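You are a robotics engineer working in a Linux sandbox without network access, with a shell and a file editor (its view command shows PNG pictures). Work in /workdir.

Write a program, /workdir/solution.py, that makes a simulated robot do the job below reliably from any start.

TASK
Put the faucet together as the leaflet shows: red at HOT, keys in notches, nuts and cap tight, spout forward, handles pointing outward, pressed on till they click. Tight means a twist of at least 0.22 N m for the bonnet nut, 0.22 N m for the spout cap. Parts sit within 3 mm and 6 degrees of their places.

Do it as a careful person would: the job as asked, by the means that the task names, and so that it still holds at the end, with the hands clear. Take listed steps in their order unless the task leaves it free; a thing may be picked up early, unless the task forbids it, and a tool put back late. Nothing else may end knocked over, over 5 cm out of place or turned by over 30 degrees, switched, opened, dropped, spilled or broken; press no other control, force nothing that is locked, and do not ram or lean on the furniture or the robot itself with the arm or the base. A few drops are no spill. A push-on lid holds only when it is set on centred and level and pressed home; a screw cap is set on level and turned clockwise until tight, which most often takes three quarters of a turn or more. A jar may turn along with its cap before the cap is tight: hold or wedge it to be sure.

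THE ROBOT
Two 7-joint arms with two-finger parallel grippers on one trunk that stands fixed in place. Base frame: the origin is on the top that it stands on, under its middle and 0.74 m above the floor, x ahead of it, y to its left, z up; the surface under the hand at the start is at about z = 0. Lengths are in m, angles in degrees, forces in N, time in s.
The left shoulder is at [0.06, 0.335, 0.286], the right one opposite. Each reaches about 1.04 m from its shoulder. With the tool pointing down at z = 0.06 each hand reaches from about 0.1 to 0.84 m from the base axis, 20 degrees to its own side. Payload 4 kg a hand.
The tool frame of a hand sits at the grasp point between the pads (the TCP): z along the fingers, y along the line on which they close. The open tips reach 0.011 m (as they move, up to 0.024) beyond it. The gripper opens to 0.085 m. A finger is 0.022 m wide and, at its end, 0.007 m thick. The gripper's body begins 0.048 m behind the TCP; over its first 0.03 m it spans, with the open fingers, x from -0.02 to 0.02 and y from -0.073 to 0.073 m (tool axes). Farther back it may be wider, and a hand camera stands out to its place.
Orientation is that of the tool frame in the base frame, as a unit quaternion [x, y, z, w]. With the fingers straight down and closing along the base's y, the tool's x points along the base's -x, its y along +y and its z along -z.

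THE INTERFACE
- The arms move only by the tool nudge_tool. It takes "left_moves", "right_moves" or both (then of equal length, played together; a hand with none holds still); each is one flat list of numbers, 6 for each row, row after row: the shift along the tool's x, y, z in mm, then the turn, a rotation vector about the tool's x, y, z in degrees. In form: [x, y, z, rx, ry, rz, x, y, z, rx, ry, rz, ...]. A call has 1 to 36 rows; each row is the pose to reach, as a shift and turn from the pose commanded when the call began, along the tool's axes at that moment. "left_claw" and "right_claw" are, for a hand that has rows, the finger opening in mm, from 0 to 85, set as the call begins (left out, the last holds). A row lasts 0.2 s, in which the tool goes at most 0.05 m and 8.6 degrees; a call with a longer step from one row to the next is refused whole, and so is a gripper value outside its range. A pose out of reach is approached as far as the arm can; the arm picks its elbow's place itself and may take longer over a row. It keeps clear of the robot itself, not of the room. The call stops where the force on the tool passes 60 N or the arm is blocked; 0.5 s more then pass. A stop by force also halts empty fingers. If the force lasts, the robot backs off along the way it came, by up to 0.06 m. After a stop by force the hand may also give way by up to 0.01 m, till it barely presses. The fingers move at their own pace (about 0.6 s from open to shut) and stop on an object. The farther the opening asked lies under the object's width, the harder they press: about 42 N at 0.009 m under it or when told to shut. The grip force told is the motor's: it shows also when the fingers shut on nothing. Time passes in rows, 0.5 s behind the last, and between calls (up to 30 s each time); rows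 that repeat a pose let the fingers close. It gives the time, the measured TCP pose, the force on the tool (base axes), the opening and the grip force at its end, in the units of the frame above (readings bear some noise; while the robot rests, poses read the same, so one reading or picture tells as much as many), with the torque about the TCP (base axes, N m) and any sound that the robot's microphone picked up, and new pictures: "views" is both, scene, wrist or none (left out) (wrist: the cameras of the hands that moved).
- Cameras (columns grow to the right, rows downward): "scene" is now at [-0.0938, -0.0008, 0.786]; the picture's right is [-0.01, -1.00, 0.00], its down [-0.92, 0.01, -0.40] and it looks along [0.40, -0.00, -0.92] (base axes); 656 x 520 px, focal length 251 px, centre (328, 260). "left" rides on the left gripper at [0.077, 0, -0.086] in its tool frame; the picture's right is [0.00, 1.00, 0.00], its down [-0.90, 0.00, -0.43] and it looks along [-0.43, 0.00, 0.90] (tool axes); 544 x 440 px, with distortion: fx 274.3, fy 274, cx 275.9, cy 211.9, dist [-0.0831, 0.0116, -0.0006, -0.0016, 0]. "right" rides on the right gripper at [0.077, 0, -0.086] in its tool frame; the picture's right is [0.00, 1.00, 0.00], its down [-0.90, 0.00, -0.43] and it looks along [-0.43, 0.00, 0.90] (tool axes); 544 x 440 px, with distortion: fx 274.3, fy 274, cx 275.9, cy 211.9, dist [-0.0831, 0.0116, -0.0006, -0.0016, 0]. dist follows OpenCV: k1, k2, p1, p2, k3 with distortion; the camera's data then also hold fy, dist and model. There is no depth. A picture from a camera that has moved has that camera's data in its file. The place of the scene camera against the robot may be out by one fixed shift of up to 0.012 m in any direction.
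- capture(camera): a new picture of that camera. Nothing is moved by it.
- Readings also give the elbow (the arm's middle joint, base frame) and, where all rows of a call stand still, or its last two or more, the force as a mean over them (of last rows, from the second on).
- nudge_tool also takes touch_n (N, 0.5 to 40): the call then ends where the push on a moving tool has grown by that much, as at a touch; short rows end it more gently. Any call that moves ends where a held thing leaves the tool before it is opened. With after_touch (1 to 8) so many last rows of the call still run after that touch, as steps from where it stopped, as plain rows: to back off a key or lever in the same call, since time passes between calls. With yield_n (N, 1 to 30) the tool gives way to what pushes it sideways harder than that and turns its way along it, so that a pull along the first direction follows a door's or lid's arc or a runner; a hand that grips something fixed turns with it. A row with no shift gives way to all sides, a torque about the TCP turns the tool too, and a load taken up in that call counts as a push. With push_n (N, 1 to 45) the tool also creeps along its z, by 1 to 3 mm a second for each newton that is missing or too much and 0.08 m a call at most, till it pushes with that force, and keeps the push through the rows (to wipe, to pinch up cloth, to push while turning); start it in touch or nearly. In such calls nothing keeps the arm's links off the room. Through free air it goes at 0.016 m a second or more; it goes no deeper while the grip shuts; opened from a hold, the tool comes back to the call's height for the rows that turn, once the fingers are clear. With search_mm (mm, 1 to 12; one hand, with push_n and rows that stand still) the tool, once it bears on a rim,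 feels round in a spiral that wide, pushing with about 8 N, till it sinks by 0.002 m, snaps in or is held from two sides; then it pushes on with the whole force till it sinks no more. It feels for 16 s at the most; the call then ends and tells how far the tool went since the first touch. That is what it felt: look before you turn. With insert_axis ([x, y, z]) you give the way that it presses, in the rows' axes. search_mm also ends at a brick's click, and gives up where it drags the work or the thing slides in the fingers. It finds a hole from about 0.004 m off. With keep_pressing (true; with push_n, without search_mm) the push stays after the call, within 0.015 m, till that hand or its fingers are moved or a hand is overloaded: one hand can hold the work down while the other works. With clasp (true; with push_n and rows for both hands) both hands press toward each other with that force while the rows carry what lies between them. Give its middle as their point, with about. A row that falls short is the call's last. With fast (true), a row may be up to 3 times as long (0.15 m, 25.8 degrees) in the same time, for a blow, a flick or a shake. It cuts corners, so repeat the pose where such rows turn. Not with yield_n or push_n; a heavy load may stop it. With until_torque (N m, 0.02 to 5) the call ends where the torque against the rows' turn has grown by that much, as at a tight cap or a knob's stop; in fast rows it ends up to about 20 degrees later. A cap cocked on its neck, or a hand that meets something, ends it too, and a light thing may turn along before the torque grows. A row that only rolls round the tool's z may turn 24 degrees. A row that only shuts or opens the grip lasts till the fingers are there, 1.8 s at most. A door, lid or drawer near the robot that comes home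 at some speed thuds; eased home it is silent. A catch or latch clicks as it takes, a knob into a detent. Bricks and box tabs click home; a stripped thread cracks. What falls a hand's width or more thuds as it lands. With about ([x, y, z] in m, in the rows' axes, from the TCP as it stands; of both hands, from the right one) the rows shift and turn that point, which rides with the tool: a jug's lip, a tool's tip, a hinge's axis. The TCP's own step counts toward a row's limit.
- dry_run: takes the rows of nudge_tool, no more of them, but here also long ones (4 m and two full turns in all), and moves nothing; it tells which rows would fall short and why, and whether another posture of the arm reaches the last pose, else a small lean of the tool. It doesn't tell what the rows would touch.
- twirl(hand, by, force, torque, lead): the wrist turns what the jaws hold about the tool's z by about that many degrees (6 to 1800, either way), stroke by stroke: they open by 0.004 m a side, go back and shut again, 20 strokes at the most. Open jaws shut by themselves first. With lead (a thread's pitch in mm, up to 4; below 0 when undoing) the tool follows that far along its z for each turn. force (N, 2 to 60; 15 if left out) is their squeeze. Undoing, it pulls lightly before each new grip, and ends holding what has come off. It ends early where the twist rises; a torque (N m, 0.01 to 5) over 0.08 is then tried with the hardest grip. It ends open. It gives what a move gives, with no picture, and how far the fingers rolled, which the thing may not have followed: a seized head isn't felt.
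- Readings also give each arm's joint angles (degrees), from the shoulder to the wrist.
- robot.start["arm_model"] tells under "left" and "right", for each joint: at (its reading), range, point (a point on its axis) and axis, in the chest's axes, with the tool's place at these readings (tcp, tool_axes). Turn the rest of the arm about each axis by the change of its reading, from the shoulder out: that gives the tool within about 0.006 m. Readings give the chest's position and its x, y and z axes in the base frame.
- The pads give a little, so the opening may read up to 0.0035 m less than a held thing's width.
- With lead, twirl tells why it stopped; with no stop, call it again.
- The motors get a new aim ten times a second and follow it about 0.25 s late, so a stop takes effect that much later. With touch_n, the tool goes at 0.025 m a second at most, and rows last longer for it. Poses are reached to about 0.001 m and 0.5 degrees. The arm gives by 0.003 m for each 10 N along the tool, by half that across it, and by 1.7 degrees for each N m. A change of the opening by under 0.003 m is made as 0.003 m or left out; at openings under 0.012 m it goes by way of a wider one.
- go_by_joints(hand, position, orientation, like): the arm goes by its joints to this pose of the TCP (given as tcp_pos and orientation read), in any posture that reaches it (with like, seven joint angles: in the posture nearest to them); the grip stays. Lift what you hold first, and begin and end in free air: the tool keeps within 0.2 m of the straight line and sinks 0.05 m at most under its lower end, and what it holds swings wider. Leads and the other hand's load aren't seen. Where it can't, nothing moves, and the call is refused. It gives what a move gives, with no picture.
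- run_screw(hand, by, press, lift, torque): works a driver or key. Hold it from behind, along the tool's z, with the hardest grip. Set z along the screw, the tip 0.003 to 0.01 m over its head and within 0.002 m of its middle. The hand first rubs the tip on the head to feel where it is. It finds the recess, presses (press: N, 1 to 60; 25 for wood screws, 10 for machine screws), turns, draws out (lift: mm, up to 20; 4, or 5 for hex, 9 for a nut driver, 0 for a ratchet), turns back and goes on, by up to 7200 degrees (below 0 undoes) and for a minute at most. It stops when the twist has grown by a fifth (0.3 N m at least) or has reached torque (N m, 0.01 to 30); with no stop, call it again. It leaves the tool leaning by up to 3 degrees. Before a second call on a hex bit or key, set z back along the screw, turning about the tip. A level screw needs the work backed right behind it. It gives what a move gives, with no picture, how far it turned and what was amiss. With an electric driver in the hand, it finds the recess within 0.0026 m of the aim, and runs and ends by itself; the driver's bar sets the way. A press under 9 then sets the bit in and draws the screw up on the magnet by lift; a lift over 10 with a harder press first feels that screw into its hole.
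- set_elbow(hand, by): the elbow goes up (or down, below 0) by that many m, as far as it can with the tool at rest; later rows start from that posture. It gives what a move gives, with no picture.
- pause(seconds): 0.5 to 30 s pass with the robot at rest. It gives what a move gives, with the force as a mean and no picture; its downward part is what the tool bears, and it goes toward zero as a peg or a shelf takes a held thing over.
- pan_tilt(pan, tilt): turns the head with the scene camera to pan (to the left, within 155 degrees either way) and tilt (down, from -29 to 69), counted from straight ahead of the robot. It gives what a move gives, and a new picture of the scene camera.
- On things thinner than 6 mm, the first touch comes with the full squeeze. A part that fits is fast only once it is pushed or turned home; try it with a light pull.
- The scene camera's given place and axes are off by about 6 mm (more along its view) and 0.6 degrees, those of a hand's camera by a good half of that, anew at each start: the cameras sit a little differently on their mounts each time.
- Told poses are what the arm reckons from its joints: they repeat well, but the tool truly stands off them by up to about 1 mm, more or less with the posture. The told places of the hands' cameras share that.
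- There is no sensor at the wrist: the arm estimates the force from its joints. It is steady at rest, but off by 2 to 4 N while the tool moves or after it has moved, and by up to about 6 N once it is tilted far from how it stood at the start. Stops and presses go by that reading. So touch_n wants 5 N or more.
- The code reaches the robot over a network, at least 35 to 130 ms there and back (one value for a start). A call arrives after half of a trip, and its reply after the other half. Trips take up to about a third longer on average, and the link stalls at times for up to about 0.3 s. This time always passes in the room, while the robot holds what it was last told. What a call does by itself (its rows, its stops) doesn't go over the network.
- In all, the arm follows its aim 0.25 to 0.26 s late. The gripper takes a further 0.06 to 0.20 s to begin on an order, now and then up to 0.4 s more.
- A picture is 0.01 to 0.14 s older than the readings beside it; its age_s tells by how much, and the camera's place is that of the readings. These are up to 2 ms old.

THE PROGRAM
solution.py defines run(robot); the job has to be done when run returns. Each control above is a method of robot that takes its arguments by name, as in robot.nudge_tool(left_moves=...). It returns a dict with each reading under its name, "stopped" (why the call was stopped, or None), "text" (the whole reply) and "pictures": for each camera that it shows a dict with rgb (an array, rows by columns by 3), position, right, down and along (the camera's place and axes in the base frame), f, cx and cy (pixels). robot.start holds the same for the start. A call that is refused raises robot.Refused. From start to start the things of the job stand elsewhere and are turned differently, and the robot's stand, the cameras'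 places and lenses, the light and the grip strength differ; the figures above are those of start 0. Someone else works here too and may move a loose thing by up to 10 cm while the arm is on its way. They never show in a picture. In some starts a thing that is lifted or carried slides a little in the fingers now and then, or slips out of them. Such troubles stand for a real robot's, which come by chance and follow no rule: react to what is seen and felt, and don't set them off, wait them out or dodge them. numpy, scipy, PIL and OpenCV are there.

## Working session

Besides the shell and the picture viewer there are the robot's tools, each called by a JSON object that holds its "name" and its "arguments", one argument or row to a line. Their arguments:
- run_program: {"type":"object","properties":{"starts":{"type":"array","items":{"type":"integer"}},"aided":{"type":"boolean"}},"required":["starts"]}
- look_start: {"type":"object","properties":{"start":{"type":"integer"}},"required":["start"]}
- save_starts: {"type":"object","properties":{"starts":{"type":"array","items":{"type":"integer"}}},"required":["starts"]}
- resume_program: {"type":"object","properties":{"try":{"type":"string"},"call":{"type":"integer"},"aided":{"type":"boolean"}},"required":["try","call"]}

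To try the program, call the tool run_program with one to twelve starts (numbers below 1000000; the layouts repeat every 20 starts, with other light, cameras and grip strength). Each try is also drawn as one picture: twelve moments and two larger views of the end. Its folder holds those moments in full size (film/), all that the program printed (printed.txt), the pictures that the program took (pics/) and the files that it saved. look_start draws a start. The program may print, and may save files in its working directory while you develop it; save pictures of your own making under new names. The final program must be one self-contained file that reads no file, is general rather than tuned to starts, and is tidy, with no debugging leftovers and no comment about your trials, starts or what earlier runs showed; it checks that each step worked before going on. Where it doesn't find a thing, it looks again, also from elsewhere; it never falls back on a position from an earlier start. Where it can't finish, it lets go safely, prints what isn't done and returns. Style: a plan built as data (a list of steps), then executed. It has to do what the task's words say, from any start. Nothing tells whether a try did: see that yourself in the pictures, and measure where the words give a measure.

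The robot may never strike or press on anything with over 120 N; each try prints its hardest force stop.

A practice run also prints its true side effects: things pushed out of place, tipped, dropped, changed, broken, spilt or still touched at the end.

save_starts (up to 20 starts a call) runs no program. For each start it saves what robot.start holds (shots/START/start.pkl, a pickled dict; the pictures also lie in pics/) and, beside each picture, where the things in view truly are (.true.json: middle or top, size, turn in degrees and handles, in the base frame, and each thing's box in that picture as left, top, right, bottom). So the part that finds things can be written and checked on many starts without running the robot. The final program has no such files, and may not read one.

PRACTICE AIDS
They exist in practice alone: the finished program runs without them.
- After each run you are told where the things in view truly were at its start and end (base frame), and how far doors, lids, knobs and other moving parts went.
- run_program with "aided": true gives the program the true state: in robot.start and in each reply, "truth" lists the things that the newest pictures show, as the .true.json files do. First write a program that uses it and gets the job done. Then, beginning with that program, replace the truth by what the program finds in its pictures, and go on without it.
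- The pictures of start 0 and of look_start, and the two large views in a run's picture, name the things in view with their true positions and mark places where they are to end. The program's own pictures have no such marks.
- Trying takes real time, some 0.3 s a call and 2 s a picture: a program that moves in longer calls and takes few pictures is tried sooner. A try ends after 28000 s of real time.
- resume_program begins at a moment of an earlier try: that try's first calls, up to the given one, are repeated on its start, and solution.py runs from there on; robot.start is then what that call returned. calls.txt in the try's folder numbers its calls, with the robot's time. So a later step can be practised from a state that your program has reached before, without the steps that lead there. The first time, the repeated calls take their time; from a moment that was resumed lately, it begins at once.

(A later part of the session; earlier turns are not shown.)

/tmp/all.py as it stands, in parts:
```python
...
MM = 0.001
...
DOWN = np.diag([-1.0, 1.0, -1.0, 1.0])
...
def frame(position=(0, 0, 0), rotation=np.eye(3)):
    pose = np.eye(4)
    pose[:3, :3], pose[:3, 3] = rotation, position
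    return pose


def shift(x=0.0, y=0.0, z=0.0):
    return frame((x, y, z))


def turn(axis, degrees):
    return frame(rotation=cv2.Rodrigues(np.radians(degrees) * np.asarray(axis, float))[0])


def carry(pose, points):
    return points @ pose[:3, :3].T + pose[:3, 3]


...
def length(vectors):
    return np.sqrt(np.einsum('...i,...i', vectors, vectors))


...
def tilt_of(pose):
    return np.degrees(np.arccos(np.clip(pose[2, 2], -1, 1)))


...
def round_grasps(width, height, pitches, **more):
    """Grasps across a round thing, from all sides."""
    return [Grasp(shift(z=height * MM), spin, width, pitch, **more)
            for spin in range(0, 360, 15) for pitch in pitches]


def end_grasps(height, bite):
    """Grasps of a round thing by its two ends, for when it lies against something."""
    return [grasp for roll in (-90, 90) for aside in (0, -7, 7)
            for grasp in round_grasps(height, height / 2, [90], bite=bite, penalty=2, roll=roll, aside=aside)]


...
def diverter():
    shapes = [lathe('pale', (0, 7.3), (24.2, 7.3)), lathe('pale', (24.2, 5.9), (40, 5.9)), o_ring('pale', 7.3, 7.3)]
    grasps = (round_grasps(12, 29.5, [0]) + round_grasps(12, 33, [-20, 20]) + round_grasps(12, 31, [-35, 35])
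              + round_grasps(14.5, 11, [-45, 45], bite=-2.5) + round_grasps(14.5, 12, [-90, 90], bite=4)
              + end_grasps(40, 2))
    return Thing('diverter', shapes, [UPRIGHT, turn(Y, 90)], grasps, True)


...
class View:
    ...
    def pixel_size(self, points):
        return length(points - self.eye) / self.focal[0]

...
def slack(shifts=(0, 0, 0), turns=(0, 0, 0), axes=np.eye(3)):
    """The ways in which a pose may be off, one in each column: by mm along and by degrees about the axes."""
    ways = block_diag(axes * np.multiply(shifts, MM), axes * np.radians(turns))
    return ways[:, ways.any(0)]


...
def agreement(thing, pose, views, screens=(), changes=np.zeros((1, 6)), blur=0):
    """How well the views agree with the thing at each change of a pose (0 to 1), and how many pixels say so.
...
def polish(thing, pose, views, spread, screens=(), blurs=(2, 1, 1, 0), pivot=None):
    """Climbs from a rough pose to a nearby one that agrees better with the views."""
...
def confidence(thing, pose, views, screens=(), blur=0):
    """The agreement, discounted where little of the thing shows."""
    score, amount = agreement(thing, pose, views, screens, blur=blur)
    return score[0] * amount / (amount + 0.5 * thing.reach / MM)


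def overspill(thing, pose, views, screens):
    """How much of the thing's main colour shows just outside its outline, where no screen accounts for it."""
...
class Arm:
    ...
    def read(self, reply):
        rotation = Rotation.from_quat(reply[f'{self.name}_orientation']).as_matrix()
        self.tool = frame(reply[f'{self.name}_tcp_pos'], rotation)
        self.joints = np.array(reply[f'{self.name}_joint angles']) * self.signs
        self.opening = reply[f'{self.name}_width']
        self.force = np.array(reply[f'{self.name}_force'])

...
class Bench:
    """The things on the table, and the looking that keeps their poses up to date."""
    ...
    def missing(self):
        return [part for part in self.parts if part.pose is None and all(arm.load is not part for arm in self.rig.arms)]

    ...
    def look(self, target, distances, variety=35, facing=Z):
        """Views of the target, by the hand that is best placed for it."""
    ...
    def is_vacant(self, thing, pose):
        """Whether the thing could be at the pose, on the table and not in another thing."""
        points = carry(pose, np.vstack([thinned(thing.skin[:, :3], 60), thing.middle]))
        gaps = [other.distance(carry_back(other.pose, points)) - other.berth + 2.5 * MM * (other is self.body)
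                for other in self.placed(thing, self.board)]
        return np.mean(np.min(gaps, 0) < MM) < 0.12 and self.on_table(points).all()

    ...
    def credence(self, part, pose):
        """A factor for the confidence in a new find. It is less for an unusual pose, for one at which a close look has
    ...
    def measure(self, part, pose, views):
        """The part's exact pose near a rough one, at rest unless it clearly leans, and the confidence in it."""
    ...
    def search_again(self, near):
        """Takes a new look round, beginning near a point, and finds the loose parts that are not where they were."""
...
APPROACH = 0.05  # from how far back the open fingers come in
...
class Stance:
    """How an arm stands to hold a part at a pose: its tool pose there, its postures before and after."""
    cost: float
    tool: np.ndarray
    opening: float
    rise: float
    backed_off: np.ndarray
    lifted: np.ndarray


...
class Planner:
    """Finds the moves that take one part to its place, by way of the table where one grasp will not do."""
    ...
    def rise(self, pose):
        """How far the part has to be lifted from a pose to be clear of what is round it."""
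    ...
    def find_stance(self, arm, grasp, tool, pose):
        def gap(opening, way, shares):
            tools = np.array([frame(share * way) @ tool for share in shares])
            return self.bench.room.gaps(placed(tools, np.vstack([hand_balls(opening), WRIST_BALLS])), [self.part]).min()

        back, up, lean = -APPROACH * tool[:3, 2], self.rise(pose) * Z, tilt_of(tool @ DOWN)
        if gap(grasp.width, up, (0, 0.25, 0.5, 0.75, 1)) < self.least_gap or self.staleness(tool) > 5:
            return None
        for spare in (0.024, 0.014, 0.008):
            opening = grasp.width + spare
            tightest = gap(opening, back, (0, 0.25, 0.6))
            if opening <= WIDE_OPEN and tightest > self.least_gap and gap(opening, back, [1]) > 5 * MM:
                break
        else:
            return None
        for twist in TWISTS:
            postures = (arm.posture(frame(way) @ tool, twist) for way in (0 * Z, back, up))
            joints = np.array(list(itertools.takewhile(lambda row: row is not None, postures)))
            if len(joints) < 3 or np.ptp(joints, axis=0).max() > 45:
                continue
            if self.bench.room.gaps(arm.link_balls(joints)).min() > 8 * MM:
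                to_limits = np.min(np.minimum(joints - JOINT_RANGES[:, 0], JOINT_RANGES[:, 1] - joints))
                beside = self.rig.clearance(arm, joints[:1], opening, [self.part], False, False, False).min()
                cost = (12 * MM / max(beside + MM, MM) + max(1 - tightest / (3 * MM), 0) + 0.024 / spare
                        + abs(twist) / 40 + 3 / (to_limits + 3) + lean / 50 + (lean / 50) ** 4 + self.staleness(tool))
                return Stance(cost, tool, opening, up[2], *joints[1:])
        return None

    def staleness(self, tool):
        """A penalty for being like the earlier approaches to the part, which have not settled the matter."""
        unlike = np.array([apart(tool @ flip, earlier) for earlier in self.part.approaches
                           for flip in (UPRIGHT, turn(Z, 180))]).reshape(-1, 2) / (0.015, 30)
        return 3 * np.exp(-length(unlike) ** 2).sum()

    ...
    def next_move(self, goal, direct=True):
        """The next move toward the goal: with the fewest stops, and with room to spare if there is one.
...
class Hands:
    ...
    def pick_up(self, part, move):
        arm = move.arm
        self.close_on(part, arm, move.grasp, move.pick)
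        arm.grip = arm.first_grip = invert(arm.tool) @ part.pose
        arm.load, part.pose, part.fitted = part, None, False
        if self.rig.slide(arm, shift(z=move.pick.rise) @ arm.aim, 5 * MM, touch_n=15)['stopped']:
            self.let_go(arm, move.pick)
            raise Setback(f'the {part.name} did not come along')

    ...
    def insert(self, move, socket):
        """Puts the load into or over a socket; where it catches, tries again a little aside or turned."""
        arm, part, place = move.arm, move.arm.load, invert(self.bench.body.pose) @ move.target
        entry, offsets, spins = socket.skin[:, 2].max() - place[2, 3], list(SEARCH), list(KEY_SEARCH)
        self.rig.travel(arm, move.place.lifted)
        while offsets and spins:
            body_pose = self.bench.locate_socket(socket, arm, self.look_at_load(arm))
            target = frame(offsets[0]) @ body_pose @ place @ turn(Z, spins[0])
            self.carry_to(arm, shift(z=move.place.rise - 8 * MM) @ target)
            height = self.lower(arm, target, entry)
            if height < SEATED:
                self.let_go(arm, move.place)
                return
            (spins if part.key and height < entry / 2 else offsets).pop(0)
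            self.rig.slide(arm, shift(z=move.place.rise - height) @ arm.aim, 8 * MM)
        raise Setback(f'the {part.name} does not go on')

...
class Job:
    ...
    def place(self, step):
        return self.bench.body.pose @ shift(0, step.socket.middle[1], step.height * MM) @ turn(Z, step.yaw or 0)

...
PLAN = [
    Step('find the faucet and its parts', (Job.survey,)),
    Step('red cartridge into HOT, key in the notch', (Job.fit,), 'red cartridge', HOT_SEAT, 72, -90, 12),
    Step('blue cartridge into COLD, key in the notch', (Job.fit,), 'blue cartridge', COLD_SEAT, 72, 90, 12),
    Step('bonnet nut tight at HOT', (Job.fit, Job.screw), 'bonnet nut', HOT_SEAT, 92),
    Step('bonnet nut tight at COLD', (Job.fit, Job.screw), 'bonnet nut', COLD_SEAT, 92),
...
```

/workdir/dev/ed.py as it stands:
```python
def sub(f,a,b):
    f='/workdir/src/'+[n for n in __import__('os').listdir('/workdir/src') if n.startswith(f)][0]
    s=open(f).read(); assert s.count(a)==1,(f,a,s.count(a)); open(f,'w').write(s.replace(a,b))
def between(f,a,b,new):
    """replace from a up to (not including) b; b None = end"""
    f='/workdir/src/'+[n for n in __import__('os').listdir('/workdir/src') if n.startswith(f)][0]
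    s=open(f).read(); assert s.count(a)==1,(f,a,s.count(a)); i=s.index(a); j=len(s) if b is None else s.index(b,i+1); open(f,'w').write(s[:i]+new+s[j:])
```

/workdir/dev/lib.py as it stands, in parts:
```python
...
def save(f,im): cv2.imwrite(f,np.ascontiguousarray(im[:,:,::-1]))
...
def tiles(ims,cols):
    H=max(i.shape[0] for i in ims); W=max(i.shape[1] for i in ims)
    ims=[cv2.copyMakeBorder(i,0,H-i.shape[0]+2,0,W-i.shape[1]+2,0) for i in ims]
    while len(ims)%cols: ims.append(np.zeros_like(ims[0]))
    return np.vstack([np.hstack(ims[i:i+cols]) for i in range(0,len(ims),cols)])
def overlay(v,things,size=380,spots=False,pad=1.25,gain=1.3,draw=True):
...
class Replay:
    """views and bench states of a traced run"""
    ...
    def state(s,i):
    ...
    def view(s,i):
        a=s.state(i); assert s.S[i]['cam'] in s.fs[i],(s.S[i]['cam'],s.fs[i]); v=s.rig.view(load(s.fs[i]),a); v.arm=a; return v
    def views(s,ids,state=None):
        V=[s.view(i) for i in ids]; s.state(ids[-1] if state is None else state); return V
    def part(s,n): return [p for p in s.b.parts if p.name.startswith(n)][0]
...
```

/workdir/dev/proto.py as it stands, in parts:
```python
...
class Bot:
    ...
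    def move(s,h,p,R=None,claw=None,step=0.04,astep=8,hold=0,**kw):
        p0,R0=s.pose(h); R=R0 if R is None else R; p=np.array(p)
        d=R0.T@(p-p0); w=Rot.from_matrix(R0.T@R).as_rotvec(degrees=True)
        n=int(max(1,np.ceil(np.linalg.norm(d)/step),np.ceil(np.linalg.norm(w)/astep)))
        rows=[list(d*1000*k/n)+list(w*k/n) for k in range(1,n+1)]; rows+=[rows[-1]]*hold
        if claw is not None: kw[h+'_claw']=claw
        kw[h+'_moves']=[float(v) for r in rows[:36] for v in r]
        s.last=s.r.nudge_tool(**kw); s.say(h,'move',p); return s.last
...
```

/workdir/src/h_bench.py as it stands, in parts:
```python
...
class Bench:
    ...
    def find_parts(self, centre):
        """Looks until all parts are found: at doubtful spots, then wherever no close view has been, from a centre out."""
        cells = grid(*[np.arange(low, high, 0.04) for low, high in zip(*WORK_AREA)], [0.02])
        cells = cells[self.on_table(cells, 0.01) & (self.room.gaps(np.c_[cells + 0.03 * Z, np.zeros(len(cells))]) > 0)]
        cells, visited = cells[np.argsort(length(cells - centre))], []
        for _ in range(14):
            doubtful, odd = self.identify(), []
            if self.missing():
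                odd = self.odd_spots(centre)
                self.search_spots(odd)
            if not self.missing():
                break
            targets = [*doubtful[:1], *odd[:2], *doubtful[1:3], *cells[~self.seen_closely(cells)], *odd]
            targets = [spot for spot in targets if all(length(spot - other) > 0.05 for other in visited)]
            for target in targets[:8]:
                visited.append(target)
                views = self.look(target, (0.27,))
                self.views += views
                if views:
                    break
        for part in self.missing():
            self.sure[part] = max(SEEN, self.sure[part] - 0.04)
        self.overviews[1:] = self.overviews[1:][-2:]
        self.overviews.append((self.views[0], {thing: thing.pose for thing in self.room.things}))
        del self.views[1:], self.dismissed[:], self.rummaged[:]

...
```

View /tmp/a.png

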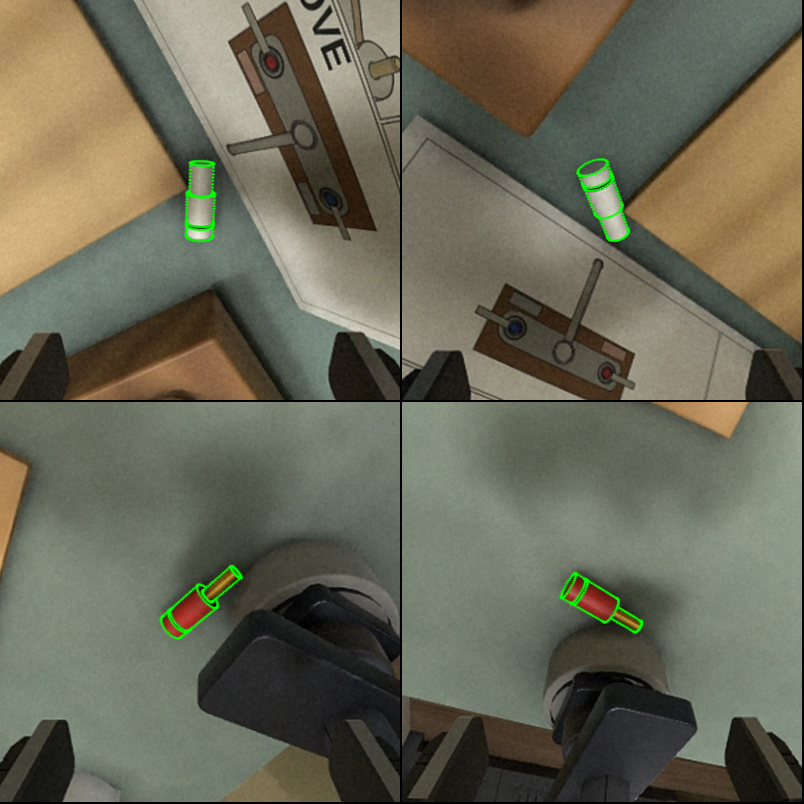

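```bash
cd /workdir && python3 - <<'E'
exec(open('/workdir/dev/ed.py').read())
sub('i','''    rise: float
    backed_off''','''    lift: np.ndarray
    backed_off''')
sub('i','''"""How an arm stands to hold a part at a pose: its tool pose there, its postures before and after."""''','''"""How an arm stands to hold a part at a pose: its tool pose there, the way to lift, the postures before and after."""''')
sub('i','''        back, up, lean = -APPROACH * tool[:3, 2], self.rise(pose) * Z, tilt_of(tool @ DOWN)
        if gap(grasp.width, up, (0, 0.25, 0.5, 0.75, 1)) < self.least_gap or self.staleness(tool) > 5:
            return None
''','''        back, lean = -APPROACH * tool[:3, 2], tilt_of(tool @ DOWN)
        lifts = [self.rise(pose) * Z] + [1.5 * back + 0.01 * Z] * (pose is self.part.pose)
        up = next((way for way in lifts if gap(grasp.width, way, (0, 0.25, 0.5, 0.75, 1)) > self.least_gap), None)
        if up is None or self.staleness(tool) > 5:
            return None
''')
sub('i','''+ abs(twist) / 40 + 3 / (to_limits + 3) + lean / 50 + (lean / 50) ** 4 + self.staleness(tool))
                return Stance(cost, tool, opening, up[2], *joints[1:])''','''+ abs(twist) / 40 + 3 / (to_limits + 3) + lean / 50 + (lean / 50) ** 4 + self.staleness(tool)
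                        + 3 * (up is not lifts[0]))
                return Stance(cost, tool, opening, up, *joints[1:])''')
sub('j','shift(z=move.pick.rise) @ arm.aim','frame(move.pick.lift) @ arm.aim')
sub('j','shift(z=move.place.rise - 8 * MM) @ target','frame(move.place.lift - 8 * MM * Z) @ target')
sub('j','shift(z=move.place.rise - height) @ arm.aim','frame(move.place.lift - height * Z) @ arm.aim')
sub('c','''+ round_grasps(14.5, 12, [-90, 90], bite=4)
              + end_grasps(40, 2))''','''+ round_grasps(14.5, 12, [-90, 90], bite=4)
              + round_grasps(14.5, 3, [-110, -90, -70, 70, 90, 110], bite=2, penalty=1.5)
              + round_grasps(12, 36, [-90, -70, 70, 90], bite=2, penalty=1.5) + end_grasps(40, 2))''')
E
cat > /tmp/t76.py <<'E'
exec(open('/workdir/dev/lib.py').read())
def plan(run,st,name,k):
    R=Replay(run); R.state(st); b=R.b; p=R.part(name); t=time.time(); step=PLAN[k]
    m=Planner(b,p).next_move(R.job.place(step),False)
    print(run,st,name,None if m is None else (m.arm.name,(m.target[:3,3]*1000).round(),round(tilt_of(m.target)),round(m.cost,1),round(tilt_of(m.pick.tool@DOWN)),m.pick.lift*1000,m.grasp.width),'%.0fs'%(time.time()-t))
plan('017_start3',112,'div',5); plan('017_start8',115,'div',5); plan('017_start13',26,'red c',1); plan('017_start1',28,'red c',1)
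E
python3 /tmp/t76.py; grep -n -A60 "BLUE CARTRIDGE" runs/017_start13/trace.txt | grep -v nudge_tool | cut -c1-170 | head -60
```

```text
017_start3 112 div ('right', array([243., -70.,   7.]), 90, np.float64(9.3), 0, array([ 0.,  0., 50.]), 0.0145) 12s
017_start8 115 div ('right', array([250., -17.,   7.]), 90, np.float64(8.3), 10, array([ 0.,  0., 45.]), 0.0145) 9s
017_start13 26 red c ('left', array([ 350., -120.,   10.]), 90, np.float64(16.0), 9, array([ 0.,  0., 35.]), 0.0603) 7s
017_start1 28 red c ('left', array([155., -64.,  10.]), 90, np.float64(15.6), 61, array([ 63.55, -16.79,  46.12]), 0.0603) 7s
47: 391.6 #124 BLUE CARTRIDGE INTO COLD, KEY IN THE NOTCH [wall 993 cpu 159 rss 368]
48- 405.0 #129   inspect blue cartridge v46 v47 0.74 at [320.7 251.6   0.1] tilt 0  err[-1.3 -0.4 -0.8] tilt 0/0 yaw 2.7
49- 405.0 #129   move right final cost 3.5 lean 0>0 open 34
50- 420.3 #135   confirm v48 0.79 err[-2.7  0.1 -0.7] tilt 0/0 yaw 2.7
51- 425.4 #138   closed 10.1/10.0
52- 432.4 #142 SETBACK DROPPED blue cartridge from [312.5 199.8 167.4]
53- 448.5 #151   found; missing [] v51 cpu 168
54- 464.2 #156   inspect blue cartridge v52 v53 0.66 at [304.5 182.3  10.2] tilt 90  err[-1.8 -0.1  0.2] tilt 90/90 yaw -23.0
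55- 464.2 #156   move right to [139.8 -30.    9.7] tilt 90 cost 6.2 lean 8>0 open 34
56- 474.7 #159   confirm v54 0.75 err[-1.8 -0.5  0.2] tilt 90/90 yaw -22.8
57- 479.9 #162   closed 10.1/10.0
58- 492.0 #166   grip v55 0.56 z 38.4 moved [ 0.8 -0.5  0.8  0.   0.7  0. ] err[-0.1  2.7  0.8] tilt 89/90 yaw -15.0
59- 505.2 #175   inspect blue cartridge v56 v57 0.69 at [140.  -30.5   9.4] tilt 90  err[0.1 2.5 0.4] tilt 90/90 yaw -3.2
60- 505.2 #175   move left to [139.8 -30.    9.7] tilt 90 cost 5.4 lean 3>0 open 44
61- 521.7 #181   confirm v58 0.76 err[1.1 3.  0.3] tilt 90/90 yaw -3.1
62- 529.5 #186 SETBACK the fingers missed the blue cartridge
63- 550.5 #195   found; missing [] v61 cpu 185
64- 563.2 #199   inspect blue cartridge v62 v63 0.69 at [143.  -84.5   9.8] tilt 90  err[ 2.1  1.5 -2.2] tilt 90/90 yaw -72.2
65- 563.2 #199   move left to [170.  -60.1   9.7] tilt 90 cost 5.6 lean 3>0 open 44
66- 579.7 #202   confirm v64 0.74 err[ 1.9  1.4 -2.3] tilt 90/90 yaw -72.2
67- 584.9 #205   closed 19.6/19.5
68- 592.5 #208   grip v65 0.62 z 38.8 moved [-1.5  1.3  0.2  5.7  0.5  0.2] err[ 0.4 -0.2 -1.8] tilt 89/90 yaw -68.3
69- 620.1 #221   inspect blue cartridge v66 v67 v68 v69 0.74 at [189.4 -59.6   9.6] tilt 90  err[-0.5  0.5  0.6] tilt 90/90 yaw 32.8
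70- 620.1 #221   move left to [139.8 -30.    9.7] tilt 90 cost 6.0 lean 3>0 open 34
71- 644.6 #224   confirm v70 0.76 err[-0.5  0.3  0.6] tilt 90/90 yaw 32.6
72- 649.7 #227   closed 10.1/10.0
73- 656.5 #230   grip v71 0.58 z 38.8 moved [-0.3 -0.7  0.5  0.   0.6 -0. ] err[0.7 2.2 0. ] tilt 90/90 yaw 30.1
74- 669.6 #239   inspect blue cartridge v72 v73 0.68 at [140.4 -30.9   9.6] tilt 90  err[1.6 2.3 0.6] tilt 90/90 yaw -81.0
75- 669.6 #239   move left to [170. -30.   0.] tilt 0 cost 10.0 lean 46>45 open 34
76- 683.4 #242   confirm v74 0.75 err[2.  2.  0.6] tilt 90/90 yaw -81.1
77- 688.5 #245   closed 10.1/10.0
78- 700.3 #248   grip v75 0.57 z 27.0 moved [ 1.9  0.1  2.3  0.1  1.3 -0.1] err[ 0.2 -0.8 -1.8] tilt 1/0 yaw -115.2
79- 719.3 #259   inspect blue cartridge v76 v77 0.76 at [171.2 -30.6   0.2] tilt 0  err[ 2.2 -1.6 -0.6] tilt 0/0 yaw 0.0
80- 719.3 #259   move right final cost 3.2 lean 0>0 open 34
81- 735.5 #265   confirm v78 0.80 err[ 1.6 -2.1 -0.6] tilt 0/0 yaw 0.0
82- 740.7 #268   closed 10.1/10.0
83- 747.8 #272   grip v79 0.62 z 115.8 moved [ 0.7 -0.  -0.   0.1  0.2 -0. ] err[-1.9 -1.1 -0.1] tilt 1/0 yaw 0.4
84- 747.8 #272   socket [-0.5  0.1 -0.1] 0.75 err[-1.   1.1 -0. ] tilt 0/0 yaw 0.1
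86- 752.4 #274   lowered 0.4
87- 762.4 #281   inspect blue cartridge v80 v81 0.69 at [274.8  64.1  72.2] tilt 0 NOKEY err[-1.2 -0.9 -0.7] tilt 0/0 yaw 0.8
88- 762.4 #281 BONNET NUT TIGHT AT HOT [wall 1682 cpu 224 rss 368]
89- 766.7 #282 REFUSED go_by_joints it found no way there; nothing moved
90- 775.0 #287   inspect bonnet nut v82 v83 0.77 at [544.6 292.4   9.1] tilt 0  err[0.6 0.4 0.1] tilt 0/0
91- 775.0 #287   move left final cost 3.1 lean 0>0 open 62
92- 780.4 #290   confirm v84 0.64 err[0.7 0.5 0.1] tilt 0/0
93- 786.1 #293   closed 39.1/38.5
94- 792.8 #297 SETBACK DROPPED bonnet nut from [544.9 292.3 125.4]
95- 808.8 #305   found; missing [] v87 cpu 231
96- 818.2 #309   inspect bonnet nut v88 v89 0.78 at [538.2 310.8   8.7] tilt 0  err[ 0.2 -0.2 -0.3] tilt 0/0
97- 818.2 #309   move left final cost 3.2 lean 0>0 open 62
98- 831.2 #312   confirm v90 0.64 err[ 0.5  0.1 -0.2] tilt 0/0
99- 836.9 #315   closed 38.4/38.5
100- 841.6 #319   grip v91 0.59 z 121.7 moved [-0.4 -0.8 -0.1  0.   0.3 -0. ] err[ 0.7  1.  -0.3] tilt 0/1
101- 841.6 #319   socket [ 0.3  0.1 -0.1] 0.75 err[ 0.6  1.1 -0.7] tilt 0/0 yaw 0.0
103- 845.5 #321   lowered 0.8
104- 854.8 #328   inspect bonnet nut v92 v93 0.78 at [419.1 206.9  92.5] tilt 0  err[1.1 0.9 0.5] tilt 0/0
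105- 854.8 #328 BONNET NUT TIGHT AT COLD [wall 1868 cpu 235 rss 368]
106- 863.8 #332   inspect bonnet nut v94 v95 0.76 at [558.  383.7   9.2] tilt 0  err[1.  0.7 0.2] tilt 0/0
107- 863.8 #332   move left final cost 3.4 lean 0>0 open 62
```

```bash
cd /workdir && python3 - <<'E'
exec(open('/workdir/dev/ed.py').read())
sub('h','''                views = self.look(target, (0.27,))
''','''                views = self.look(target, (0.21, 0.21) if any(target is spot for spot in doubtful) else (0.27,), 50)
''')
E
cat /tmp/t51.py; grep -n "SETBACK\|found;" runs/017_start19/trace.txt | cut -c1-150 | head -30;  grep -n "SETBACK\|found;" runs/017_start13/trace.txt | cut -c1-150 | tail -22
```

```text
exec(open('/workdir/dev/lib.py').read())
# replay of searches after slips, with looks replaced by the recorded ones
def err(R,ids,p):
    n={'red handle':'hot handle','blue handle':'cold handle','diverter':'diverter valve'}.get(p.name,p.name)
    T=[t for i in ids for t in R.S[i]['truth'].get(n,[])]; t=min(T,key=lambda t:length(p.centre-t['centre'])); return ((p.centre-t['centre'])*1000).round(1),round(tilt_of(p.pose)),t['tilt']
og=Bench.rummage
def rm(s,part,spot,views):
    t=time.time(); r=og(s,part,spot,views); print('    rummage',part.name,(spot*1000).round(),round(r[0],2),round(tilt_of(r[1])),s.is_vacant(part,r[1]),round(time.time()-t),flush=True); return r
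Bench.rummage=rm
for run,i in (('016_start16',127),('016_start0',29),('016_start9',25),('016_start9',45),('016_start12',176),('016_start12',182),('016_start14',20),('016_start14',96),('016_start6',92)):
    R=Replay(run); n=next(j for j in range(i+1,len(R.S)) if R.S[j]['cam']=='scene' or j>i+8); V=R.views(list(range(i,n)),i+2); b=R.b; b.views=V[:3]; rest=V[3:]
    b.look=lambda *a:[rest.pop(0)] if rest else []
    M=b.missing(); low=carry(V[1].pose,.33*Z); t0=time.time(); print(run,i,[p.name for p in M])
    b.find_parts(low*(1,1,0)); print('  ',[err(R,range(i,n),p) if p.pose is not None else None for p in M],len(V)-len(rest),'views',round(time.time()-t0),flush=True)
2:  60.5 #25   found; missing [] v10 cpu 36
9: 116.5 #40 SETBACK DROPPED red cartridge from [628.1 334.4 166.3]
10: 132.4 #48   found; missing [] v16 cpu 50
38: 339.4 #138 SETBACK DROPPED blue cartridge from [ 225.5 -136.5  224.9]
39: 355.0 #146   found; missing [] v36 cpu 89
60: 514.7 #208 SETBACK no free way for the left arm
67: 550.9 #228 SETBACK DROPPED bonnet nut from [349.4  -7.1 209.2]
79: 644.4 #243   found; missing [] v59 cpu 199
82: 680.9 #252 SETBACK the bonnet nut is not where it was
87: 728.2 #260   found; missing [] v67 cpu 244
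90: 764.1 #269 SETBACK the bonnet nut is not where it was
110: 935.9 #289   found; missing [] v80 cpu 403
113: 973.5 #298 SETBACK the bonnet nut is not where it was
140:1340.8 #339   found; missing ['bonnet nut'] v101 cpu 699
146:1371.6 #355 SETBACK DROPPED bonnet nut from [348.5  -6.2 243.2]
117: 928.8 #363 SETBACK the left arm cannot go there: it found no way there; nothing moved
119: 929.7 #364 SETBACK the left arm cannot go there: it found no way there; nothing moved
121: 930.9 #365 SETBACK the left arm cannot go there: it found no way there; nothing moved
123: 932.0 #366 SETBACK the left arm cannot go there: it found no way there; nothing moved
125: 933.0 #367 SETBACK the left arm cannot go there: it found no way there; nothing moved
129: 934.2 #368 SETBACK the left arm cannot go there: it found no way there; nothing moved
131: 935.3 #369 SETBACK the left arm cannot go there: it found no way there; nothing moved
133: 936.6 #370 SETBACK the left arm cannot go there: it found no way there; nothing moved
135: 937.7 #371 SETBACK the left arm cannot go there: it found no way there; nothing moved
137: 938.9 #372 SETBACK the left arm cannot go there: it found no way there; nothing moved
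139: 940.1 #373 SETBACK the left arm cannot go there: it found no way there; nothing moved
146: 981.7 #390 SETBACK DROPPED diverter from [340.  484.  144.8]
157:1071.9 #404   found; missing [] v111 cpu 327
161:1107.4 #414 SETBACK the diverter has moved
162:1124.4 #421   found; missing [] v117 cpu 341
165:1154.3 #431 SETBACK the diverter has moved
166:1176.1 #439   found; missing [] v123 cpu 351
170:1205.9 #449 SETBACK the diverter has moved
171:1226.4 #457   found; missing [] v129 cpu 366
198:1412.6 #536 SETBACK DROPPED bearing ring from [347.5 134.9 213.5]
199:1434.7 #545   found; missing [] v149 cpu 400
200:1455.6 #553 SETBACK the bearing ring is not where it was
```

```bash
cd /workdir && cat > /tmp/t77.py <<'E'
exec(open('/workdir/dev/lib.py').read())
import re
def err(R,ids,p):
    n={'red handle':'hot handle','blue handle':'cold handle','diverter':'diverter valve'}.get(p.name,p.name)
    T=[t for i in ids for t in R.S[i]['truth'].get(n,[])]
    if not T: return '?'
    t=min(T,key=lambda t:length(p.centre-t['centre'])); return ((p.centre-t['centre'])*1000).round(1),round(tilt_of(p.pose)),t['tilt']
og=Bench.rummage; LOG=[]
def rm(s,part,spot,views):
    t=time.time(); r=og(s,part,spot,views); LOG.append(f'    rummage {part.name} {(spot*1000).round()} {r[0]:.2f} x{s.credence(part,r[1]):.2f} tilt {tilt_of(r[1]):.0f} {s.is_vacant(part,r[1])} {time.time()-t:.0f}s'); return r
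Bench.rummage=rm
for arg in sys.argv[1:]:
    run,i=arg.split(':'); R=Replay('017_start'+run); b=R.b; sc=[k for k in range(len(R.S)) if R.S[k]['cam']=='scene']; i=max(k for k in sc if k<=int(i))
    ends=[int(m[1]) for l in open(R.d+'/trace.txt') if (m:=re.search(r'found; missing .* v(\d+)',l))]
    for k,e in zip(sc,ends):
        if 0<k<i:
            v=R.view(k); R.state(e+1); b.overviews[1:]=b.overviews[1:][-2:]; b.overviews.append((v,{t:t.pose for t in b.room.things}))
    n=next(j for j in range(i+1,len(R.S)+1) if j==len(R.S) or R.S[j]['cam']=='scene' or j>i+10)
    V=R.views(list(range(i,n)),i+1); rest=V[1:]; b.look_from_head=lambda:setattr(b,'views',V[:1])
    b.look=lambda t,d,*a:[rest.pop(0) for _ in d if rest]
    M=b.missing(); low=carry(V[1].pose,.33*Z); t0=time.time(); del LOG[:]
    b.search_again(low)
    print(arg,i,[p.name for p in M],[err(R,range(i,n),p) if p.pose is not None else None for p in M],len(V)-len(rest),'views',round(time.time()-t0),*LOG,sep='\n  ' if 0 else ' ',flush=True) if not LOG else print(arg,i,[p.name for p in M],[err(R,range(i,n),p) if p.pose is not None else None for p in M],len(V)-len(rest),'views',round(time.time()-t0),'\n'+'\n'.join(LOG),flush=True)
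E
grep -n "DROPPED\|found;" runs/017_start{0,1,8}/trace.txt | cut -c10-130 | tail -60; echo 19:54 13:149 13:111 | xargs -P 2 -n 1 python3 /tmp/t77.py
```

```text
start0/trace.txt:5:  97.8 #26   found; missing [] v11 cpu 84
start0/trace.txt:11: 131.9 #40 SETBACK DROPPED red cartridge from [ 349.3 -157.1  262.4]
start0/trace.txt:19: 205.3 #52   found; missing [] v19 cpu 158
start0/trace.txt:32: 317.9 #95   found; missing [] v29 cpu 182
start0/trace.txt:54: 451.6 #158 SETBACK DROPPED blue cartridge from [ 391.1 -241.3  220.4]
start0/trace.txt:56: 468.6 #166   found; missing [] v45 cpu 207
start0/trace.txt:76: 625.2 #231 SETBACK DROPPED bonnet nut from [ 350.  -157.   206.9]
start0/trace.txt:111:1067.1 #285   found; missing ['bonnet nut'] v75 cpu 532
start0/trace.txt:117:1102.3 #302 SETBACK DROPPED bonnet nut from [ 350.6 -156.4  230. ]
start0/trace.txt:133:1244.9 #319   found; missing [] v85 cpu 669
start0/trace.txt:139:1329.3 #335   found; missing [] v92 cpu 691
start0/trace.txt:145:1397.5 #355   found; missing [] v100 cpu 713
start0/trace.txt:166:1589.7 #382   found; missing [] v111 cpu 862
start1/trace.txt:5: 114.7 #29   found; missing [] v11 cpu 88
start1/trace.txt:12: 145.3 #44 SETBACK DROPPED red cartridge from [ 97.   90.2 170.2]
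start1/trace.txt:13: 166.5 #53   found; missing [] v17 cpu 99
start1/trace.txt:24: 278.1 #93   found; missing [] v30 cpu 115
start1/trace.txt:28: 317.6 #107   found; missing [] v35 cpu 122
start1/trace.txt:32: 355.4 #120   found; missing [] v40 cpu 129
start1/trace.txt:36: 391.7 #133   found; missing [] v45 cpu 136
start1/trace.txt:47: 459.0 #156 SETBACK DROPPED blue cartridge from [ 401.7 -312.8  200.2]
start1/trace.txt:49: 475.4 #164   found; missing [] v53 cpu 152
start1/trace.txt:84: 579.4 #219   found; missing [] v67 cpu 164
start1/trace.txt:100: 663.7 #257 SETBACK DROPPED bonnet nut from [423.2   6.6 164.3]
start1/trace.txt:101: 680.8 #265   found; missing [] v79 cpu 176
start1/trace.txt:117: 763.1 #304 SETBACK DROPPED bonnet nut from [ 454.9 -170.2  195.5]
start1/trace.txt:118: 785.0 #313   found; missing [] v91 cpu 191
start1/trace.txt:145: 991.6 #393 SETBACK DROPPED diverter from [ 325.8 -100.5  235.1]
start1/trace.txt:187:1455.4 #438   found; missing ['diverter'] v125 cpu 600
start1/trace.txt:190:1490.3 #450   found; missing [] v129 cpu 614
start1/trace.txt:196:1534.5 #470   found; missing [] v135 cpu 627
start8/trace.txt:2:  67.0 #25   found; missing [] v10 cpu 53
start8/trace.txt:9: 132.8 #41 SETBACK DROPPED red cartridge from [264.6 113.3 170.9]
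start8/trace.txt:10: 153.1 #50   found; missing [] v16 cpu 63
start8/trace.txt:25: 235.5 #88 SETBACK DROPPED blue cartridge from [ 402.4 -209.5  324.4]
start8/trace.txt:26: 251.5 #96   found; missing [] v28 cpu 78
start8/trace.txt:62: 356.8 #152   found; missing [] v42 cpu 93
start8/trace.txt:76: 452.6 #197 SETBACK DROPPED bonnet nut from [369.  142.2 102.2]
start8/trace.txt:77: 470.9 #205   found; missing [] v54 cpu 105
start8/trace.txt:93: 557.7 #249 SETBACK DROPPED bonnet nut from [ 457.5 -110.7  200. ]
start8/trace.txt:94: 574.6 #257   found; missing [] v66 cpu 117
start8/trace.txt:124: 790.7 #345 SETBACK DROPPED diverter from [502.2  73.  212.9]
start8/trace.txt:136: 881.1 #360   found; missing [] v89 cpu 222
start8/trace.txt:140: 953.9 #378   found; missing [] v96 cpu 246
start8/trace.txt:146:1005.6 #393   found; missing [] v103 cpu 276
start8/trace.txt:151:1076.2 #411   found; missing [] v110 cpu 304
start8/trace.txt:157:1142.0 #425   found; missing [] v117 cpu 323
start8/trace.txt:170:1231.3 #454 SETBACK DROPPED bearing ring from [ 403.9 -112.6  215.2]
start8/trace.txt:171:1248.6 #462   found; missing [] v127 cpu 345
start8/trace.txt:173:1279.3 #477   found; missing [] v134 cpu 353
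start8/trace.txt:187:1379.4 #520 SETBACK DROPPED spout from [375.5 363.8 152.9]
start8/trace.txt:188:1395.1 #528   found; missing [] v146 cpu 373
start8/trace.txt:206:1502.0 #574 SETBACK DROPPED spout cap from [ 400.3 -108.7  219.9]
start8/trace.txt:207:1520.2 #582   found; missing [] v161 cpu 387
start8/trace.txt:215:1577.2 #605   found; missing [] v168 cpu 403
13:149 147 [] [] 3 views 8
19:54 54 ['bonnet nut'] [(array([ 0.6, -0.7,  0.6]), 42, 42)] 5 views 23 
    rummage bonnet nut [340.  -6. 125.] 0.67 x0.92 tilt 42 True 9s
13:111 106 ['bonnet nut', 'diverter'] [(array([ 0.5, -0.2, -0.3]), 90, 90), (array([ 0.7, -0.1,  0.3]), 90, 90)] 7 views 44 
    rummage bonnet nut [343. 513.  15.] 0.50 x0.92 tilt 85 True 7s
```

```bash
cd /workdir && sed -n 196,204p runs/017_start13/trace.txt | cut -c1-160;  echo 0:60 1:110 8:161 8:85 0:15 13:153 | xargs -P 2 -n 1 python3 /tmp/t77.py
```

```text
1395.8 #527   confirm v146 0.79 err[ 0.5  0.2 -1.2] tilt 14/14
1401.3 #530   closed 44.1/44.0
1412.6 #536 SETBACK DROPPED bearing ring from [347.5 134.9 213.5]
1434.7 #545   found; missing [] v149 cpu 400
1455.6 #553 SETBACK the bearing ring is not where it was
1477.9 #560     rummage bearing ring v156 v155 [491.5  75.5  15. ] 0.14 err[ 138.   -47.  -116.1] tilt 90/40
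1477.9 #560     rummage bearing ring v156 v155 [491.5  -5.   15. ] 0.14 err[ 125.7 -178.9 -116.1] tilt 90/40
1477.9 #560     rummage bearing ring v155 v156 [326.1 113.8  59.4] 0.30 err[  5.4  16.4 -28.1] tilt 90/40
1502.3 #563     rummage bearing ring v157 v155 v156 [326.1 113.8  59.4] 0.28 err[  0.6   5.7 -32.9] tilt 70/40
0:60 59 ['bonnet nut'] [(array([ 0.5, -0.6, -1.2]), 90, 90)] 5 views 16
8:161 159 [] [] 3 views 8
8:85 84 ['diverter'] [(array([ 4.8, 11.5, 13. ]), 0, 90)] 7 views 87 
    rummage diverter [470.  87.  15.] 0.40 x0.92 tilt 54 True 11s
    rummage diverter [324. 411.  15.] 0.15 x0.92 tilt 114 True 12s
    rummage diverter [399.  -7. 109.] 0.31 x0.92 tilt 90 True 15s
    rummage diverter [219. 436.  15.] 0.07 x0.55 tilt 90 True 11s
0:15 15 ['red cartridge'] [(array([-2.5,  1.9,  0.3]), 90, 90)] 4 views 95 
    rummage red cartridge [429.  -2.  24.] 0.11 x0.92 tilt 74 True 12s
    rummage red cartridge [ 349. -157.  110.] 0.21 x0.92 tilt 46 True 13s
    rummage red cartridge [ 349. -259.  110.] 0.18 x0.92 tilt 64 True 11s
    rummage red cartridge [ 349. -157.  110.] 0.14 x0.92 tilt 176 True 15s
    rummage red cartridge [ 271. -268.   15.] 0.64 x0.92 tilt 90 True 16s
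13:153 147 [] [] 3 views 8
1:110 109 ['diverter'] [None] 11 views 349 
    rummage diverter [ 173. -138.   15.] 0.49 x0.92 tilt 90 True 12s
    rummage diverter [ 386. -210.  135.] 0.28 x0.92 tilt 90 True 17s
    rummage diverter [ 400. -109.  110.] 0.23 x0.92 tilt 13 True 17s
    rummage diverter [ 400. -211.  110.] 0.29 x0.92 tilt 90 True 15s
    rummage diverter [ 400. -312.  110.] 0.38 x0.92 tilt 171 False 16s
    rummage diverter [ 400. -312.  110.] 0.48 x0.92 tilt 143 False 15s
    rummage diverter [618. -72.  15.] 0.49 x0.92 tilt 90 False 10s
    rummage diverter [471. -61.  15.] 0.36 x0.92 tilt 90 False 11s
    rummage diverter [551. -65.  15.] 0.39 x1.00 tilt 0 False 9s
    rummage diverter [488.  19.  15.] 0.24 x0.92 tilt 23 False 14s
    rummage diverter [492.  96.  15.] 0.30 x0.92 tilt 160 False 13s
```

```bash
cd /workdir && sed -n 145,200p runs/017_start1/trace.txt | grep -v "rummage diverter.*0\.[123][0-9] " | cut -c1-160 | head -30; cat > /tmp/t78.py <<'E'
exec(open('/workdir/dev/lib.py').read())
R=Replay('017_start1'); d=R.part('div'); b=R.b; ims=[]
for ids in ((110,111),(112,113),(130,131)):
    V=R.views(ids,ids[-1]); t=[R.S[i]['truth'].get('diverter valve') for i in range(109,133)]; t=[x for x in t if x][0][0]
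    best=[]
    for yaw in range(0,360,10):
        p=frame(t['centre'])@turn(Z,yaw)@turn(Y,90)@frame(-d.middle); p=polish(d,p,V,slack((2,2,0),(0,0,4)),(),(1,1,0)); best.append((confidence(d,p,V),yaw,p))
    s,yaw,p=max(best,key=lambda r:r[0]); print(ids,t['centre'],s,yaw,b.measure(d,p,V)[0],agreement(d,p,V),[round(v.pixel_size(carry(p,d.middle))*1000,2) for v in V],overspill(d,p,V,[]))
    d.pose=p; ims+=[overlay(v,d,250,pad=1.6,gain=1,draw=k) for v in V for k in (0,1)]
save('/tmp/a.png',tiles(ims,4))
E
python3 /tmp/t78.py
```

```text
 991.6 #393 SETBACK DROPPED diverter from [ 325.8 -100.5  235.1]
1008.6 #401     rummage diverter v111 v110 [ 180.  -134.5   15. ] 0.52 err[-10.   -2.1  -5. ] tilt 28/90
1008.6 #401     rummage diverter v110 v111 [340.5 -60.4  59.8] 0.43 err[221.5  44.7  84.9] tilt 0/90
1032.9 #403     rummage diverter v112 v111 v110 [ 180.  -134.5   15. ] 0.46 err[ 3.2 -0.4 -8.7] tilt 146/90
1032.9 #403     rummage diverter v112 v110 v111 [340.5 -60.4  59.8] 0.43 err[184.1  49.7  38.8] tilt 82/90
1060.3 #405     rummage diverter v113 v110 v112 [ 400.4 -120.6   59.8] 0.60 err[239.9  32.5  83.7] tilt 38/90
1060.3 #405     rummage diverter v113 v110 v111 [400.5 -60.6  59.8] 0.49 err[227.   40.5  81.4] tilt 141/90
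1091.6 #407     rummage diverter v114 v113 v110 [400.5 -60.6  59.8] 0.43 err[214.3  43.1  90. ] tilt 17/90
1091.6 #407     rummage diverter v114 v113 v110 [ 460.4 -120.7   59.9] 0.41 err[231.4  14.   92.9] tilt 28/90
1156.2 #411     rummage diverter v112 v113 v110 [ 340.1 -300.4   60. ] 0.45 err[ 177.1 -177.4   46.5] tilt 79/90
1195.8 #416     rummage diverter v117 v114 v113 [ 460.3 -180.7   59.9] 0.44 err[240.6 -64.7  66.1] tilt 89/90
1195.8 #416     rummage diverter v117 v111 v113 [ 460.2 -240.7   60. ] 0.40 err[238.4 -74.1  47.3] tilt 13/90
1228.8 #418     rummage diverter v118 v114 v116 [617.5 -71.5  15. ] 0.48 err[423.2  86.    0.3] tilt 90/90
1228.8 #418     rummage diverter v117 v112 v113 [ 340.1 -300.4   60. ] 0.41 err[ 201.4 -163.7   48. ] tilt 83/90
1228.8 #418     rummage diverter v117 v111 v113 [ 400.1 -300.6   60. ] 0.41 err[ 235.3 -190.4   85. ] tilt 0/90
1279.1 #422     rummage diverter v117 v111 v113 [ 460.1 -300.7   60. ] 0.45 err[ 239.3 -186.7   78.9] tilt 157/90
1279.1 #422     rummage diverter v117 v113 v110 [ 340.  -360.4   60.1] 0.44 err[ 177.7 -192.    45.4] tilt 137/90
1318.6 #425     rummage diverter v121 v118 v114 [614.  -71.5  15. ] 0.41 err[426.   86.7   1.9] tilt 10/90
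1356.1 #430     rummage diverter v117 v113 v110 [ 400.  -360.6   60.1] 0.47 err[ 233.7 -195.6   77.2] tilt 161/90
1356.1 #430     rummage diverter v117 v113 v110 [ 460.  -360.7   60.1] 0.44 err[ 240.8 -180.5   54.9] tilt 153/90
1385.5 #432     rummage diverter v123 v119 v116 [495. 163.  15.] 0.42 err[333.  315.7  -5.6] tilt 96/90
1413.7 #434     rummage diverter v118 v121 v119 [ 523.  -127.5   15. ] 0.07 err[303.1  28.4  10.8] tilt 114/90
1455.4 #438   found; missing ['diverter'] v125 cpu 600
1455.4 #438 SETBACK the diverter is not in sight
1474.5 #446     rummage diverter v128 v127 [ 340.  -360.4   60.1] 0.47 err[ 165.9 -205.9   65.2] tilt 25/90
1490.3 #450   found; missing [] v129 cpu 614
1499.1 #454     rummage diverter v131 v130 [ 177.7 -136.    20.4] 0.61 err[ 1.8 -0.3 -8.2] tilt 117/90
1499.1 #454   inspect diverter v131 v130 0.56 at [ 181.9 -134.9   -2.3] tilt 9  err[ 0.1 -1.1 10.5] tilt 9/90
1499.1 #454   move left final cost 4.3 lean 9>0 open 36
1509.7 #457   confirm v132 0.47 err[ 0.6 -1.4 10.5] tilt 9/90
(110, 111) [0.179, -0.135, 0.007] 0.5077020885758495 10 0.49792399420935574 (array([0.54]), 145) [np.float64(1.4), np.float64(1.17)] 0.06714490866969998
(112, 113) [0.179, -0.135, 0.007] 0.49928046896725675 20 0.503543357679478 (array([0.53]), 150) [np.float64(0.98), np.float64(1.33)] 0.12284488027595733
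(130, 131) [0.179, -0.135, 0.007] 0.5847349898162453 10 0.5775360118369873 (array([0.62]), 186) [np.float64(0.73), np.float64(0.73)] 0.1148992954233826
```

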